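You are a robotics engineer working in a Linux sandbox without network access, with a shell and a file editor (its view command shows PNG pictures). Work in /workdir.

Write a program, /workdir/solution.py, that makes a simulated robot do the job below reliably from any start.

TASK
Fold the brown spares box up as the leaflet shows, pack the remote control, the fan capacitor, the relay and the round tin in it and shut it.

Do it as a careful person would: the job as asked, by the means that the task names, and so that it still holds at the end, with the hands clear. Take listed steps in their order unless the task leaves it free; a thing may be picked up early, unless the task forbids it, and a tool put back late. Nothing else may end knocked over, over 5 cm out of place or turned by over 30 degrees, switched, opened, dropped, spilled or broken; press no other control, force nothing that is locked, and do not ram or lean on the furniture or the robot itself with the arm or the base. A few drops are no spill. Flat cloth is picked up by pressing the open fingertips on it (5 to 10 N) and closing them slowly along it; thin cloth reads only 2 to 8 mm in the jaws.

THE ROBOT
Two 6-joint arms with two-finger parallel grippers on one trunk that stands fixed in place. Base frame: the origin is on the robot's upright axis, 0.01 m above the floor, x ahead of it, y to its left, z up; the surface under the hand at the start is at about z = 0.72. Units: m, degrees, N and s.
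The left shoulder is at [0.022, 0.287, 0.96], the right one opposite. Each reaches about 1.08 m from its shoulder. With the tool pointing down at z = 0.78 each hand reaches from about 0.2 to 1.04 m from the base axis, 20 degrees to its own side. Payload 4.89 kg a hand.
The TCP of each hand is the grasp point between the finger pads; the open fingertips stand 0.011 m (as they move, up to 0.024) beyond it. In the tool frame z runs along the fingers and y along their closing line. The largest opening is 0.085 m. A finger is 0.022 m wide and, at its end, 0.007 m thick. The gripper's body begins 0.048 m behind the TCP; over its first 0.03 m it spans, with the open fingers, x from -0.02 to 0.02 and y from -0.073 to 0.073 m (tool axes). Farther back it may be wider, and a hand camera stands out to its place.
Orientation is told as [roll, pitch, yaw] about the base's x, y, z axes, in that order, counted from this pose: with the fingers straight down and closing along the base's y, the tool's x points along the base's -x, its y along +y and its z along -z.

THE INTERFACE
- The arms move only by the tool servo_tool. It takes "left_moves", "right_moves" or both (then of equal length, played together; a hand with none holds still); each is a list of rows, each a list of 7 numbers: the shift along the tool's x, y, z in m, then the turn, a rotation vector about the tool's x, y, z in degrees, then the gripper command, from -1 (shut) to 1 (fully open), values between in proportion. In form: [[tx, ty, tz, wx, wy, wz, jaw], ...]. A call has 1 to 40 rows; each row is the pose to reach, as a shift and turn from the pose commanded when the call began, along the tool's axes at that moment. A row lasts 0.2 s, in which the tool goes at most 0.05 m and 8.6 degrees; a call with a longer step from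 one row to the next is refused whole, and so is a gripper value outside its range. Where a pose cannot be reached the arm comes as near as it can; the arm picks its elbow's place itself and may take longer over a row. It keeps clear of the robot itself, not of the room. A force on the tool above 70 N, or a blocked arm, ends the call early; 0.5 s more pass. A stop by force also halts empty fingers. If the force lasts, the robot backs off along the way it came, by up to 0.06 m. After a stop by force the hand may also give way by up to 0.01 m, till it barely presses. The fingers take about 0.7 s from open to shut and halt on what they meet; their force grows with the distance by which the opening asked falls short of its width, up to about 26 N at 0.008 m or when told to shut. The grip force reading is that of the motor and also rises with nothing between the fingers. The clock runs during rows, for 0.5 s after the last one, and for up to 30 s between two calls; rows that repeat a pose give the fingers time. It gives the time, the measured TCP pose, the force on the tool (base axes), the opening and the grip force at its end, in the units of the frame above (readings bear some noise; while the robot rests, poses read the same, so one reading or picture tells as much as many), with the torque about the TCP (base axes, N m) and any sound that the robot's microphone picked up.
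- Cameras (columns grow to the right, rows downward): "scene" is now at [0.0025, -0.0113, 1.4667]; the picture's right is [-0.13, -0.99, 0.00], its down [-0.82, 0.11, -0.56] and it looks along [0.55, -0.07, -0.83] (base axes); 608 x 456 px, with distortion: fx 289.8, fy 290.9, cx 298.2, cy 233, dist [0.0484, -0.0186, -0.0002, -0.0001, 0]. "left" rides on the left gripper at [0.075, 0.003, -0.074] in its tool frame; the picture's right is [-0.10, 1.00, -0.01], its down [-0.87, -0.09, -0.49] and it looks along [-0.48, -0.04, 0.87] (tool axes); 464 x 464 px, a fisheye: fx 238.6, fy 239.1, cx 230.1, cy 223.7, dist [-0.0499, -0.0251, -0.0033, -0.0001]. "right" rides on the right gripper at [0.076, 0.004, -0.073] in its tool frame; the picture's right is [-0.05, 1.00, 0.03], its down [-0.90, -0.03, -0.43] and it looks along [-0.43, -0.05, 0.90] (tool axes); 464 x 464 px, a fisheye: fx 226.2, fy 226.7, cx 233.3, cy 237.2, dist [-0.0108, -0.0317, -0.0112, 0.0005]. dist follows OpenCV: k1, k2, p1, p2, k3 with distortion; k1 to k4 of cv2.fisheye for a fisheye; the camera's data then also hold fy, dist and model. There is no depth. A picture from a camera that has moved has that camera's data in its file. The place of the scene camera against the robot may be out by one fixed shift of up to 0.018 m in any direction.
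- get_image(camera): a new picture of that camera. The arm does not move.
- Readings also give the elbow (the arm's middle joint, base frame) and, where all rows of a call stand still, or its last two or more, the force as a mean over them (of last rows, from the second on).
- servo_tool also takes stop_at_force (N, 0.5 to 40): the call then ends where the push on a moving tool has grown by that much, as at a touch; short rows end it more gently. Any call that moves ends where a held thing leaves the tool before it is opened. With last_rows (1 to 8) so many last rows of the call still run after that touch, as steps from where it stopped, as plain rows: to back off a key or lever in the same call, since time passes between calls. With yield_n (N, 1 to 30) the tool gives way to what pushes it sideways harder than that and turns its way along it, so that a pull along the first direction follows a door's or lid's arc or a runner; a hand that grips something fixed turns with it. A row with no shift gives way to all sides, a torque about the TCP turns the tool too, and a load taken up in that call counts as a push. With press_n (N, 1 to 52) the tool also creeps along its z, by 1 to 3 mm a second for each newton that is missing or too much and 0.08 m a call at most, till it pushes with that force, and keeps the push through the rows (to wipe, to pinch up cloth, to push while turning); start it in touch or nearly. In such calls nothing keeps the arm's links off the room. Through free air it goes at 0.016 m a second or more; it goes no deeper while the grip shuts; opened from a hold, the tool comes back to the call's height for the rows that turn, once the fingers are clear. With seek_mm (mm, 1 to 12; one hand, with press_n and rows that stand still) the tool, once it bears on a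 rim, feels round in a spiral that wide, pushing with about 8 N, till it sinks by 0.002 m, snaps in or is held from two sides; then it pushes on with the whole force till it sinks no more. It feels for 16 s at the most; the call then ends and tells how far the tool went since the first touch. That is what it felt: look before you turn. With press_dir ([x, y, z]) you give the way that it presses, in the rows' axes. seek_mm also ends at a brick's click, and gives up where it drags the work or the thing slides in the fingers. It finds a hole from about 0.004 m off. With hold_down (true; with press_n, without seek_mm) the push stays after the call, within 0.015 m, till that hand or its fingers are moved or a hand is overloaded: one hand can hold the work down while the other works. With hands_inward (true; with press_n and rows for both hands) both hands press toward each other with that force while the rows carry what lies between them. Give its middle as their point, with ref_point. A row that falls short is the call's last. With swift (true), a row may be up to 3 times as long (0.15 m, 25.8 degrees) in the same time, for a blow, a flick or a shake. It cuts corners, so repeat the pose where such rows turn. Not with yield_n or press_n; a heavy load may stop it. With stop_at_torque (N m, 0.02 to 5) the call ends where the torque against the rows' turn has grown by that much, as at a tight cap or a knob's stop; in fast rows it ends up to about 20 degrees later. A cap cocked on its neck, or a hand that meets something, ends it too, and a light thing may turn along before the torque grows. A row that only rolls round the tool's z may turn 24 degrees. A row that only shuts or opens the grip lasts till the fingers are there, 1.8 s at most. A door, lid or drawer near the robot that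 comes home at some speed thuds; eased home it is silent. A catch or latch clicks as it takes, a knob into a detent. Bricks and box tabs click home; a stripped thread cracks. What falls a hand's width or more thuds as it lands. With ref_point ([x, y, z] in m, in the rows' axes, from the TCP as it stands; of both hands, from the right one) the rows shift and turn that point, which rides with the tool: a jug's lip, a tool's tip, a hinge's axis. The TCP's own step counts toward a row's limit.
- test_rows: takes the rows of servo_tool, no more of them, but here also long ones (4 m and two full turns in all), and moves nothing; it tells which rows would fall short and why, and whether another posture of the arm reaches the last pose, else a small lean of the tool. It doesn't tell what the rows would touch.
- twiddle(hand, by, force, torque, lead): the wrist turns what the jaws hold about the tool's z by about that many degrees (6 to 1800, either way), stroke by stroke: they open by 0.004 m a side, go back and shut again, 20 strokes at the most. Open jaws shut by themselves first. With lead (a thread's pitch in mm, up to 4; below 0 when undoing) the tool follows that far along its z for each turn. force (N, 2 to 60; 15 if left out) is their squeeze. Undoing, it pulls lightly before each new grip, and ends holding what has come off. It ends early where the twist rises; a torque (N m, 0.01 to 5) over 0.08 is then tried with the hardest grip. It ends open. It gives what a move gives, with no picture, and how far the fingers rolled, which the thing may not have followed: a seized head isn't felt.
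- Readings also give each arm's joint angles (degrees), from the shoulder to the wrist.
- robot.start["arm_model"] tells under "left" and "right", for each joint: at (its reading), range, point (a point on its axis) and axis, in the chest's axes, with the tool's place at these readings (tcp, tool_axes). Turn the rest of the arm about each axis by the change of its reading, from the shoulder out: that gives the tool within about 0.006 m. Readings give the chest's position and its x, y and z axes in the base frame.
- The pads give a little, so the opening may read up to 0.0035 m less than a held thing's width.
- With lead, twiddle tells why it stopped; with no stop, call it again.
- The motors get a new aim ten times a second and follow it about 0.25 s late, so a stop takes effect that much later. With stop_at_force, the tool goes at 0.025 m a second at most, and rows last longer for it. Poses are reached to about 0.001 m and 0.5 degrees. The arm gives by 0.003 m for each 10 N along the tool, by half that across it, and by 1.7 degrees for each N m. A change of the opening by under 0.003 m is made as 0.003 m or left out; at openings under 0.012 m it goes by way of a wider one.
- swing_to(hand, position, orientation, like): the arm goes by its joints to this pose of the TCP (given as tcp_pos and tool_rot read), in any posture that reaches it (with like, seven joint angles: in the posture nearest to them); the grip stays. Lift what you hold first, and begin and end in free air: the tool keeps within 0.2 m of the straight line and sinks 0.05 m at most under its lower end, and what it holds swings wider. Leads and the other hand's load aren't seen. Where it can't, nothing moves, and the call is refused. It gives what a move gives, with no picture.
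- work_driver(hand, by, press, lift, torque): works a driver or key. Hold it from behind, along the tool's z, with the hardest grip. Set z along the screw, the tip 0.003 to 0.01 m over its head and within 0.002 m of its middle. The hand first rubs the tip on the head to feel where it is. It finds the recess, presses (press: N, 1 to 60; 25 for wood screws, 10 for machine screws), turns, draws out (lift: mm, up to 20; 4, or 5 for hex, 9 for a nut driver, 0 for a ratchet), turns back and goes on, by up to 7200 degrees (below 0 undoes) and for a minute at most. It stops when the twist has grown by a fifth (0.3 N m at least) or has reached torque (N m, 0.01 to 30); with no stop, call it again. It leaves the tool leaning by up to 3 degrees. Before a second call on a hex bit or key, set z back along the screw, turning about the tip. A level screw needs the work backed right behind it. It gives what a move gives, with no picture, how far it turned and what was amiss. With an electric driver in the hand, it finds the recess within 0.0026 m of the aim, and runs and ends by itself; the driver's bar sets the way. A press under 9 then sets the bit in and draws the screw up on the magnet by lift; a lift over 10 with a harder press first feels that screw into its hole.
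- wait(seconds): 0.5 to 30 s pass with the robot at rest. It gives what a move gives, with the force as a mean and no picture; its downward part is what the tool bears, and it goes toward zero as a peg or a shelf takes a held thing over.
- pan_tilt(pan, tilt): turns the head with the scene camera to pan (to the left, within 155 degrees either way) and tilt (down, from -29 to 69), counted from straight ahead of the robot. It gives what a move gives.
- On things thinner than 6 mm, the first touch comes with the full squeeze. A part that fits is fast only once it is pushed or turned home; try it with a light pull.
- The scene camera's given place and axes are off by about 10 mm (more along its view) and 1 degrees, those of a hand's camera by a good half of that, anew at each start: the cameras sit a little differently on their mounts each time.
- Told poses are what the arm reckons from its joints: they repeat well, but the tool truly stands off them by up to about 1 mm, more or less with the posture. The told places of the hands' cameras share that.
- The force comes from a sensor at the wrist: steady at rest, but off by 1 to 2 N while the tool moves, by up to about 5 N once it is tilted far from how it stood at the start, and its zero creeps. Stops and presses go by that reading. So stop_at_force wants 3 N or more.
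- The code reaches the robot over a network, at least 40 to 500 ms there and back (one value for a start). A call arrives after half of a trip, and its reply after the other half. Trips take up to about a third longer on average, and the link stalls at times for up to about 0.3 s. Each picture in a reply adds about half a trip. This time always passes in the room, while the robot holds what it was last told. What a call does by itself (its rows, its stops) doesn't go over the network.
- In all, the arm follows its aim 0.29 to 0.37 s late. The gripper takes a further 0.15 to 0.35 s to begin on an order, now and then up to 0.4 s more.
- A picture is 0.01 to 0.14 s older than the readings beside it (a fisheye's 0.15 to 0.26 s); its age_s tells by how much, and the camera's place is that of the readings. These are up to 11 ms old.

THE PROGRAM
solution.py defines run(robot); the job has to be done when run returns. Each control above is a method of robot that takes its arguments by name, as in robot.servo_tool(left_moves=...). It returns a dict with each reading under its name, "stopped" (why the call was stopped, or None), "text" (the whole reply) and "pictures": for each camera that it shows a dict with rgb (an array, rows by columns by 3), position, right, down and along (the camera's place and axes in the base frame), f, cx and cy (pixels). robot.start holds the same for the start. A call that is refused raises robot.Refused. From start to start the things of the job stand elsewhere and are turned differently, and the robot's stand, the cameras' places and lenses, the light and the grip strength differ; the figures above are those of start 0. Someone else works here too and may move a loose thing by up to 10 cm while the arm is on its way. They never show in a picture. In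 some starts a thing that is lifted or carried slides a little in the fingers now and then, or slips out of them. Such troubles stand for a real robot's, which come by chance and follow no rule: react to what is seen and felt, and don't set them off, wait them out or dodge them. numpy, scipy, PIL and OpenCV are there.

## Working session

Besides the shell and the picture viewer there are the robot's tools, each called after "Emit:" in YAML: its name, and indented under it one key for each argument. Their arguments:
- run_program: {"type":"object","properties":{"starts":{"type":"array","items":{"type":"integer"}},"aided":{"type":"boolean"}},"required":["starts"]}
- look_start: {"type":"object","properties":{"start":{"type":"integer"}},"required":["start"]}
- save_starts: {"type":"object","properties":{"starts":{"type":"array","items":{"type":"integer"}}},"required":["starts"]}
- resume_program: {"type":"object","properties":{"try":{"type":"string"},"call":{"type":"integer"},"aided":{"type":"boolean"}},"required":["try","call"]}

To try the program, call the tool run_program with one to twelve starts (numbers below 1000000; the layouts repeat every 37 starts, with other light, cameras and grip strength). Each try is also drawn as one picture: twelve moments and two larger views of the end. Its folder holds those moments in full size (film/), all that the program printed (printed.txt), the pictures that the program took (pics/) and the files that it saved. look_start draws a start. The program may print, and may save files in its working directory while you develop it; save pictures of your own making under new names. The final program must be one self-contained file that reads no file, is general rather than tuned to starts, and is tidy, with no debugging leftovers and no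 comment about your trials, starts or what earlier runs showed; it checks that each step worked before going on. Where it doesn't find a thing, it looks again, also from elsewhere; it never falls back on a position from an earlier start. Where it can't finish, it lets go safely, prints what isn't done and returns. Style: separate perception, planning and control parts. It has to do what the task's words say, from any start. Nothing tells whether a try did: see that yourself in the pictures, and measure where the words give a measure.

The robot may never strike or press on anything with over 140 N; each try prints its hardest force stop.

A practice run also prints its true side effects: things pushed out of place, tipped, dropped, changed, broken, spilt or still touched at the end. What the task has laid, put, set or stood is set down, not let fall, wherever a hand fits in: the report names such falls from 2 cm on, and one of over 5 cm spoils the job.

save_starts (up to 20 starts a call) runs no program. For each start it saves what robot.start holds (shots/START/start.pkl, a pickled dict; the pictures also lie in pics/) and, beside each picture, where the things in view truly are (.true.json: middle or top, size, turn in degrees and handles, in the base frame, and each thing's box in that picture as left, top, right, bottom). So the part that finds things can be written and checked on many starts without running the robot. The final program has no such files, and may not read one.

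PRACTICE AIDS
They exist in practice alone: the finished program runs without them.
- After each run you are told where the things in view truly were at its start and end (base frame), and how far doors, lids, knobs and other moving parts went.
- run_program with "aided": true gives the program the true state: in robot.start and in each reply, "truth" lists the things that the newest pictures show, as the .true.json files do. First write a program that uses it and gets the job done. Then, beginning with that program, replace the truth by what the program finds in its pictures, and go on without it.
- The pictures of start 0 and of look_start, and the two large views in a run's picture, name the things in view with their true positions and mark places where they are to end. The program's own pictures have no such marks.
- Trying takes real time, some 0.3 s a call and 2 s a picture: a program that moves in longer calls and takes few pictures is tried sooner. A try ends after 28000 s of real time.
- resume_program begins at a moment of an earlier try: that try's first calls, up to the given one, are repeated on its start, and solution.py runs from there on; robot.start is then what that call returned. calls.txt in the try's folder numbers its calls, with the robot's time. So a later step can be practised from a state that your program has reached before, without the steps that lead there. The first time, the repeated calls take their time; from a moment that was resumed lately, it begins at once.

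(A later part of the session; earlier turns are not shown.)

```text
truly, parts that move: brown spares box left front ear turns from 90 (shut) to 0 (open) degrees: -0 at the start, -24.8 to 145.3 on the way, 89.6 at the end; brown spares box left side turns from 90 (shut) to 0 (open) degrees: 0 at the start, 0 to 145.1 on the way, 89.3 at the end; brown spares box front wall turns from 90 (shut) to 0 (open) degrees: -0 at the start, -0 to 92.8 on the way, 89.5 at the end; brown spares box wall top turns from 90 (shut) to 0 (open) degrees: -0 at the start, -0 to 89.9 on the way, 83.7 at the end; brown spares box inner wall turns from 90 (shut) to 0 (open) degrees: 0 at the start, 0 to 121 on the way, 95.5 at the end; brown spares box left back ear turns from 90 (shut) to 0 (open) degrees: 0 at the start, -24.8 to 158.2 on the way, 89.5 at the end; brown spares box back wall turns from 90 (shut) to 0 (open) degrees: -0 at the start, -1.6 to 90.5 on the way, 87.6 at the end; brown spares box right front ear turns from 90 (shut) to 0 (open) degrees: -0 at the start, -23.2 to 145.2 on the way, 89.6 at the end
The box is packed and shut.

start 265: the program ran to its end; ended at 1213 s after 489 calls; force stops 0; side effects: none; picture: runs/078_start265/film.png
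truly, at the start (base frame, m): brown spares box middle [0.706, 0.164, 0.724], turned -34.0 degrees; remote control middle [0.39, -0.173, 0.736], turned -148.0 degrees; brown spares box inside top [0.707, 0.165, 0.726], turned -34.0 degrees; fan capacitor middle [0.476, -0.215, 0.737], turned -2.0 degrees; relay middle [0.457, -0.154, 0.737], turned -102.0 degrees; round tin middle [0.471, -0.098, 0.736], turned -62.0 degrees; brown spares box left back ear middle [0.658, 0.314, 0.724], turned to 0.0 degrees (shut 90.0, open 0.0); brown spares box left side middle [0.604, 0.233, 0.724], turned to -0.0 degrees (shut 90.0, open 0.0); brown spares box back wall middle [0.761, 0.245, 0.724], turned to -0.0 degrees (shut 90.0, open 0.0); brown spares box left lid wing middle [0.722, 0.388, 0.724], turned to 0.0 degrees (shut 90.0, open 0.0); brown spares box lid middle [0.813, 0.323, 0.724], turned to -0.0 degrees (shut 90.0, open 0.0); brown spares box left front ear middle [0.549, 0.152, 0.724], turned to -0.0 degrees (shut 90.0, open 0.0); brown spares box front wall middle [0.651, 0.083, 0.724], turned to -0.0 degrees (shut 90.0, open 0.0); brown spares box right back ear middle [0.862, 0.176, 0.724], turned to 0.0 degrees (shut 90.0, open 0.0); brown spares box lid flap middle [0.862, 0.396, 0.724], turned to 0.0 degrees (shut 90.0, open 0.0); brown spares box wall top middle [0.634, 0.058, 0.724], turned to -0.0 degrees (shut 90.0, open 0.0)
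truly, at the end (base frame, m): brown spares box middle [0.732, 0.169, 0.724], turned -4.0 degrees; remote control middle [0.736, 0.204, 0.734], turned -93.0 degrees; brown spares box inside top [0.733, 0.171, 0.726], turned -4.0 degrees; fan capacitor middle [0.736, 0.147, 0.736], turned -4.0 degrees; relay middle [0.677, 0.15, 0.736], turned -94.0 degrees; round tin middle [0.793, 0.142, 0.735], turned -48.0 degrees; blue picking tray middle [0.433, -0.169, 0.729], turned -174.0 degrees; brown spares box right back ear middle [0.804, 0.233, 0.751], turned to 89.5 degrees (shut 90.0, open 0.0); brown spares box back wall middle [0.737, 0.242, 0.751], turned to 87.6 degrees (shut 90.0, open 0.0); brown spares box left back ear middle [0.669, 0.242, 0.751], turned to 89.5 degrees (shut 90.0, open 0.0); brown spares box wall top middle [0.728, 0.101, 0.778], turned to 83.6 degrees (shut 90.0, open 0.0); brown spares box lid middle [0.733, 0.176, 0.777], turned to 92.5 degrees (shut 90.0, open 0.0); brown spares box left side middle [0.636, 0.175, 0.751], turned to 89.3 degrees (shut 90.0, open 0.0); brown spares box left lid wing middle [0.64, 0.179, 0.757], turned to 88.0 degrees (shut 90.0, open 0.0); brown spares box right lid wing middle [0.824, 0.167, 0.757], turned to 92.7 degrees (shut 90.0, open 0.0); brown spares box right side middle [0.829, 0.163, 0.751], turned to 89.3 degrees (shut 90.0, open 0.0)
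truly, parts that move: brown spares box left back ear turns from 90 (shut) to 0 (open) degrees: 0 at the start, -25.1 to 159 on the way, 89.5 at the end; brown spares box left side turns from 90 (shut) to 0 (open) degrees: -0 at the start, -0 to 145.2 on the way, 89.3 at the end; brown spares box back wall turns from 90 (shut) to 0 (open) degrees: -0 at the start, -1.5 to 90.5 on the way, 87.6 at the end; brown spares box left lid wing turns from 90 (shut) to 0 (open) degrees: 0 at the start, 0 to 156.7 on the way, 88 at the end; brown spares box lid turns from 90 (shut) to 0 (open) degrees: -0 at the start, -1.7 to 92.5 on the way, 92.5 at the end; brown spares box left front ear turns from 90 (shut) to 0 (open) degrees: -0 at the start, -25.2 to 143.8 on the way, 89.6 at the end; brown spares box front wall turns from 90 (shut) to 0 (open) degrees: -0 at the start, -0 to 92.8 on the way, 89.5 at the end; brown spares box right back ear turns from 90 (shut) to 0 (open) degrees: 0 at the start, -25.3 to 157.6 on the way, 89.5 at the end
The box is packed and shut.
```

Emit:
run_program:
  starts: [266]

```text
start 266: the program ran to its end; ended at 1126 s after 539 calls; force stops 0; side effects: none; picture: runs/079_start266/film.png
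truly, at the start (base frame, m): brown spares box middle [0.446, 0.588, 0.736], turned -2.0 degrees; remote control middle [0.433, 0.22, 0.747], turned 50.0 degrees; brown spares box inside top [0.446, 0.59, 0.737], turned -2.0 degrees; fan capacitor middle [0.355, 0.193, 0.748], turned 171.0 degrees; relay middle [0.401, 0.156, 0.75], turned 140.0 degrees; round tin middle [0.464, 0.102, 0.748], turned -6.0 degrees; brown spares box right side middle [0.569, 0.584, 0.736], turned to 0.0 degrees (shut 90.0, open 0.0); brown spares box front wall middle [0.443, 0.49, 0.736], turned to -0.0 degrees (shut 90.0, open 0.0); brown spares box back wall middle [0.449, 0.686, 0.736], turned to -0.0 degrees (shut 90.0, open 0.0); brown spares box right front ear middle [0.566, 0.487, 0.736], turned to -0.0 degrees (shut 90.0, open 0.0); brown spares box right back ear middle [0.572, 0.682, 0.736], turned to 0.0 degrees (shut 90.0, open 0.0); brown spares box wall top middle [0.442, 0.46, 0.736], turned to -0.0 degrees (shut 90.0, open 0.0); brown spares box inner wall middle [0.442, 0.43, 0.736], turned to -0.0 degrees (shut 90.0, open 0.0); box leaflet middle [0.744, 0.661, 0.867], turned -93.0 degrees; brown spares box left side middle [0.323, 0.591, 0.736], turned to 0.0 degrees (shut 90.0, open 0.0); blue picking tray middle [0.427, 0.185, 0.74], turned 64.0 degrees
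truly, at the end (base frame, m): brown spares box middle [0.488, 0.524, 0.736], turned 28.0 degrees; remote control middle [0.47, 0.562, 0.746], turned 119.0 degrees; brown spares box inside top [0.487, 0.526, 0.737], turned 28.0 degrees; fan capacitor middle [0.505, 0.504, 0.747], turned -151.0 degrees; relay middle [0.443, 0.474, 0.749], turned 118.0 degrees; round tin middle [0.553, 0.533, 0.747], turned 54.0 degrees; blue picking tray middle [0.427, 0.185, 0.74], turned 64.0 degrees; blue shirt middle [0.702, 1.056, 0.782], its own corners (two of the hem, then the upper outer ends) [[0.705, 0.963, 0.743], [0.683, 1.068, 0.74], [0.826, 0.969, 0.75], [0.638, 0.991, 0.739]], the middle of its top edge [0.74, 1.165, 0.743], 12% lying open
truly, parts that move: brown spares box right side turns from 90 (shut) to 0 (open) degrees: 0 at the start, 0 to 145.2 on the way, 89.5 at the end; brown spares box front wall turns from 90 (shut) to 0 (open) degrees: -0 at the start, -0 to 91.4 on the way, 89.5 at the end; brown spares box back wall turns from 90 (shut) to 0 (open) degrees: -0 at the start, -1.5 to 90.5 on the way, 87.7 at the end; brown spares box right front ear turns from 90 (shut) to 0 (open) degrees: -0 at the start, -24.9 to 146.5 on the way, 89.6 at the end; brown spares box right back ear turns from 90 (shut) to 0 (open) degrees: 0 at the start, -24.9 to 156.1 on the way, 89.6 at the end; brown spares box wall top turns from 90 (shut) to 0 (open) degrees: -0 at the start, -0 to 89.1 on the way, 86.9 at the end; brown spares box inner wall turns from 90 (shut) to 0 (open) degrees: -0 at the start, -0 to 121.5 on the way, 92.3 at the end; brown spares box left side turns from 90 (shut) to 0 (open) degrees: 0 at the start, 0 to 144.9 on the way, 89.5 at the end
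The box is packed and shut.
```

```bash
cd /workdir && for d in runs/07[6-9]_start*; do echo "$(basename $d) $(cmp -s $d/solution.py solution.py && echo same): $(tr '\n' '|' < $d/printed.txt)"; done; grep -nE "open\(|truth|np\.load|pickle|imwrite|imread|\.save\(" solution.py; grep -nE "^(import|from) " solution.py
```

```text
076_start230 same: pack the round tin: the round tin isn't where it was|The box is packed and shut.|
076_start231 same: pack the relay: the relay isn't where it was|pack the round tin: the round tin isn't where it was|The box is packed and shut.|
076_start232 same: pack the round tin: the round tin isn't where it was|The box is packed and shut.|
076_start233 same: The box is packed and shut.|
076_start234 same: The box is packed and shut.|
076_start235 same: The box is packed and shut.|
076_start236 same: The box is packed and shut.|
076_start237 same: pack the round tin: the round tin isn't where it was|The box is packed and shut.|
076_start238 same: pack the relay: the relay isn't where it was|The box is packed and shut.|
076_start239 same: pack the round tin: the round tin isn't where it was|The box is packed and shut.|
076_start240 same: pack the fan capacitor: the fan capacitor isn't where it was|The box is packed and shut.|
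076_start241 same: The box is packed and shut.|
077_start242 same: pack the round tin: the round tin isn't where it was|The box is packed and shut.|
077_start243 same: The box is packed and shut.|
077_start244 same: pack the remote control: the item slipped out of the fingers|The box is packed and shut.|
077_start245 same: The box is packed and shut.|
077_start246 same: The box is packed and shut.|
077_start247 same: The box is packed and shut.|
077_start248 same: The box is packed and shut.|
077_start249 same: The box is packed and shut.|
077_start250 same: The box is packed and shut.|
077_start251 same: The box is packed and shut.|
077_start252 same: fold up the left side: the fold isn't seen to have stayed|The box is packed and shut.|
077_start253 same: pack the fan capacitor: the fan capacitor isn't where it was|The box is packed and shut.|
078_start254 same: pack the round tin: the round tin isn't where it was|The box is packed and shut.|
078_start255 same: The box is packed and shut.|
078_start256 same: The box is packed and shut.|
078_start257 same: The box is packed and shut.|
078_start258 same: pack the fan capacitor: the fan capacitor isn't where it was|The box is packed and shut.|
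078_start259 same: The box is packed and shut.|
078_start260 same: The box is packed and shut.|
078_start261 same: The box is packed and shut.|
078_start262 same: pack the remote control: the item slipped out of the fingers|The box is packed and shut.|
078_start263 same: The box is packed and shut.|
078_start264 same: The box is packed and shut.|
078_start265 same: The box is packed and shut.|
079_start266 same: The box is packed and shut.|
6:import contextlib
7:import functools
8:import itertools
9:import re
10:from typing import NamedTuple
12:import cv2
13:import numpy as np
14:from scipy.optimize import least_squares, minimize
15:from scipy.spatial.distance import cdist
16:from scipy.spatial.transform import Rotation
```

View /workdir/runs/078_start257/film.png

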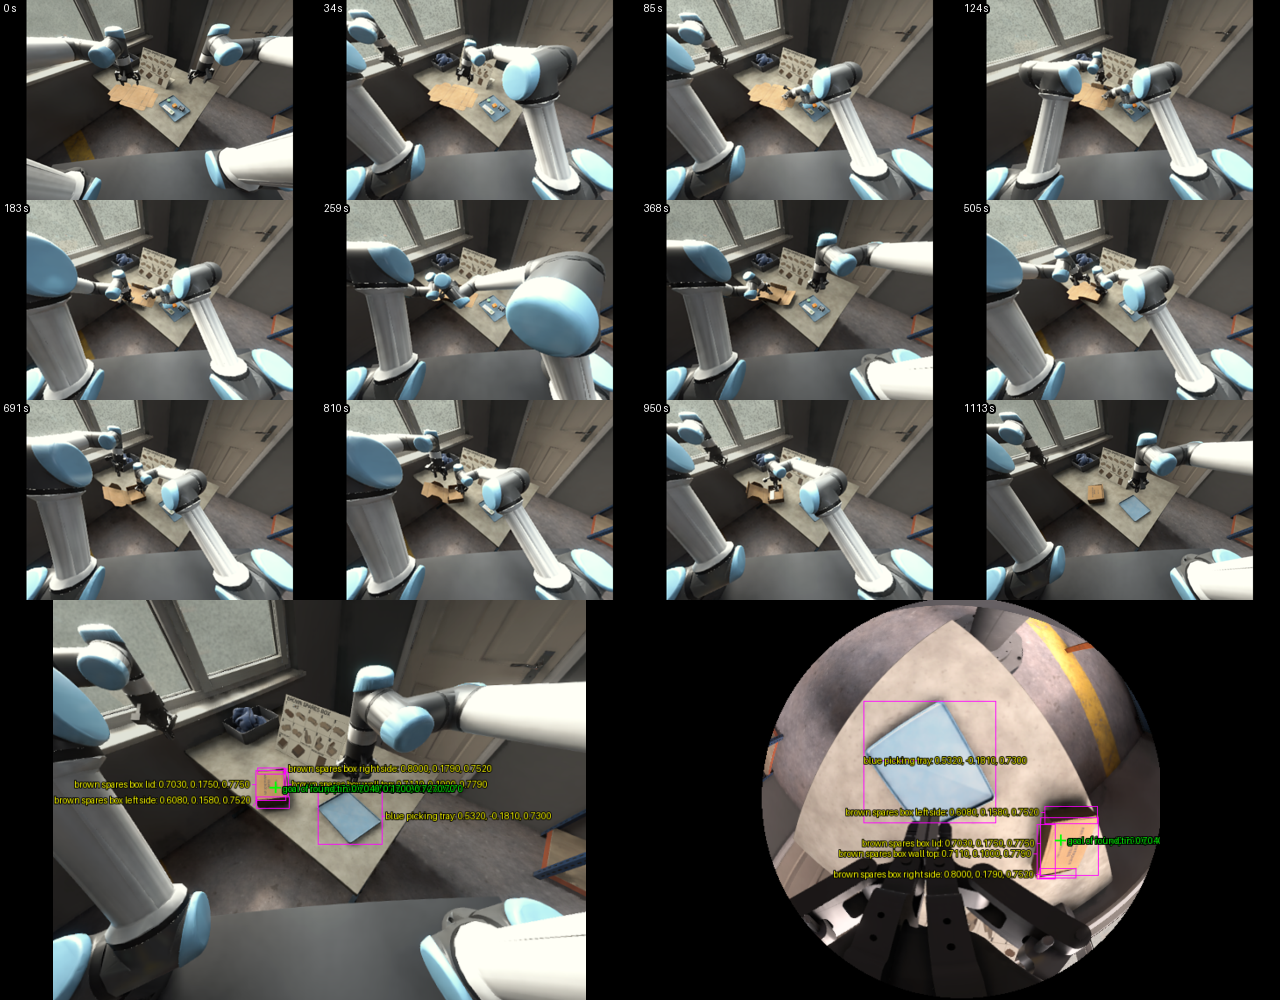

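View /workdir/runs/079_start266/film.png

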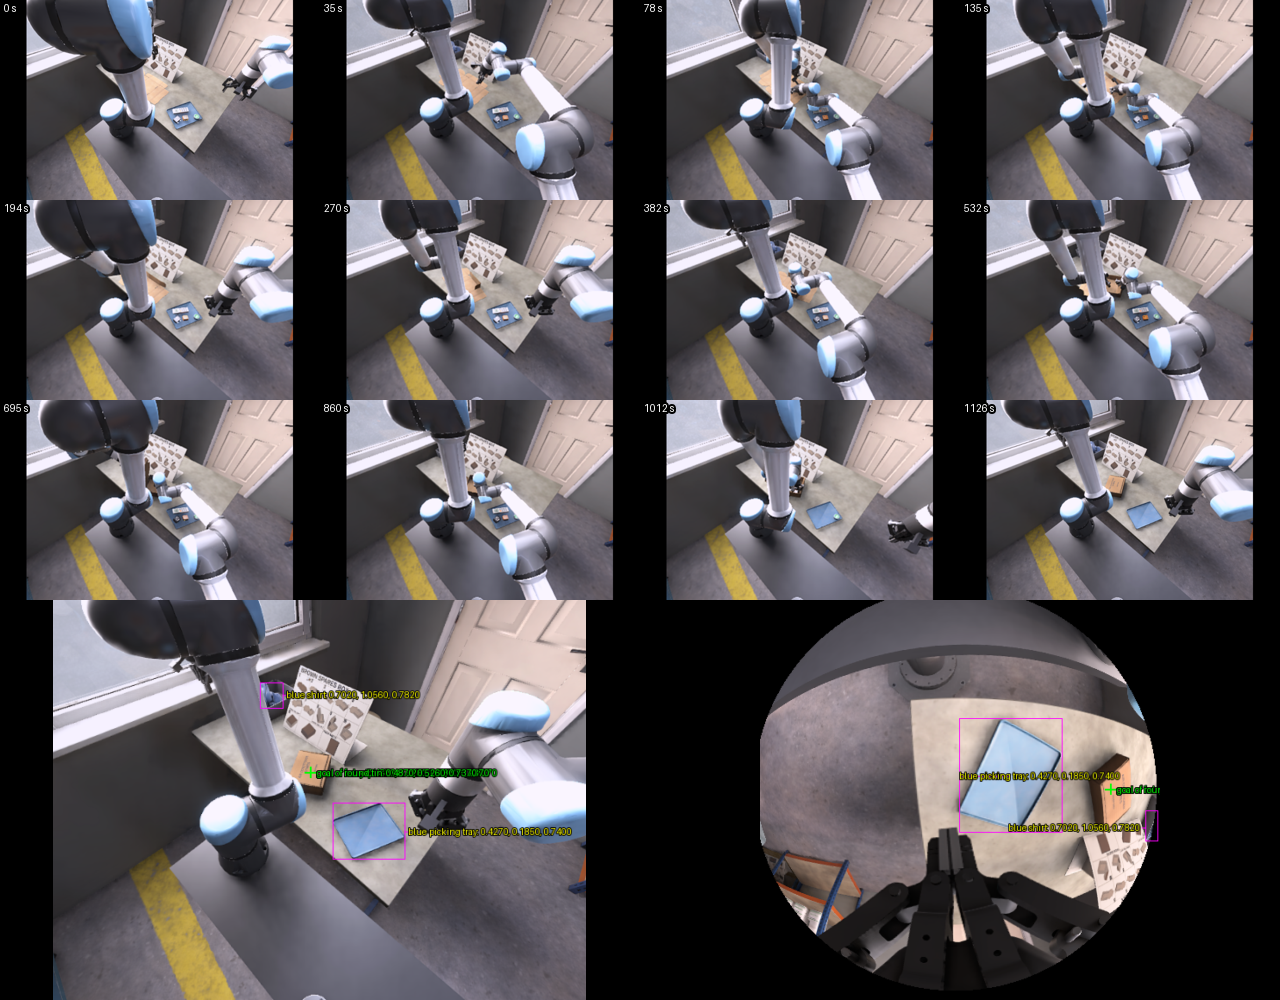

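```bash
cd /workdir && cmp solution.py runs/079_start266/solution.py && echo "solution.py is the tested version"; ls runs/079_start266/pics | grep png | tail -5; grep -l "isn't where it was" runs/07[6-9]_start*/printed.txt | wc -l; grep -l "slipped" runs/07[6-9]_start*/printed.txt | wc -l; grep -l "fold isn't seen" runs/07[6-9]_start*/printed.txt | wc -l
```

```text
solution.py is the tested version
542_left.png
549_left.png
563_left.png
568_left.png
593_right.png
11
2
1
```

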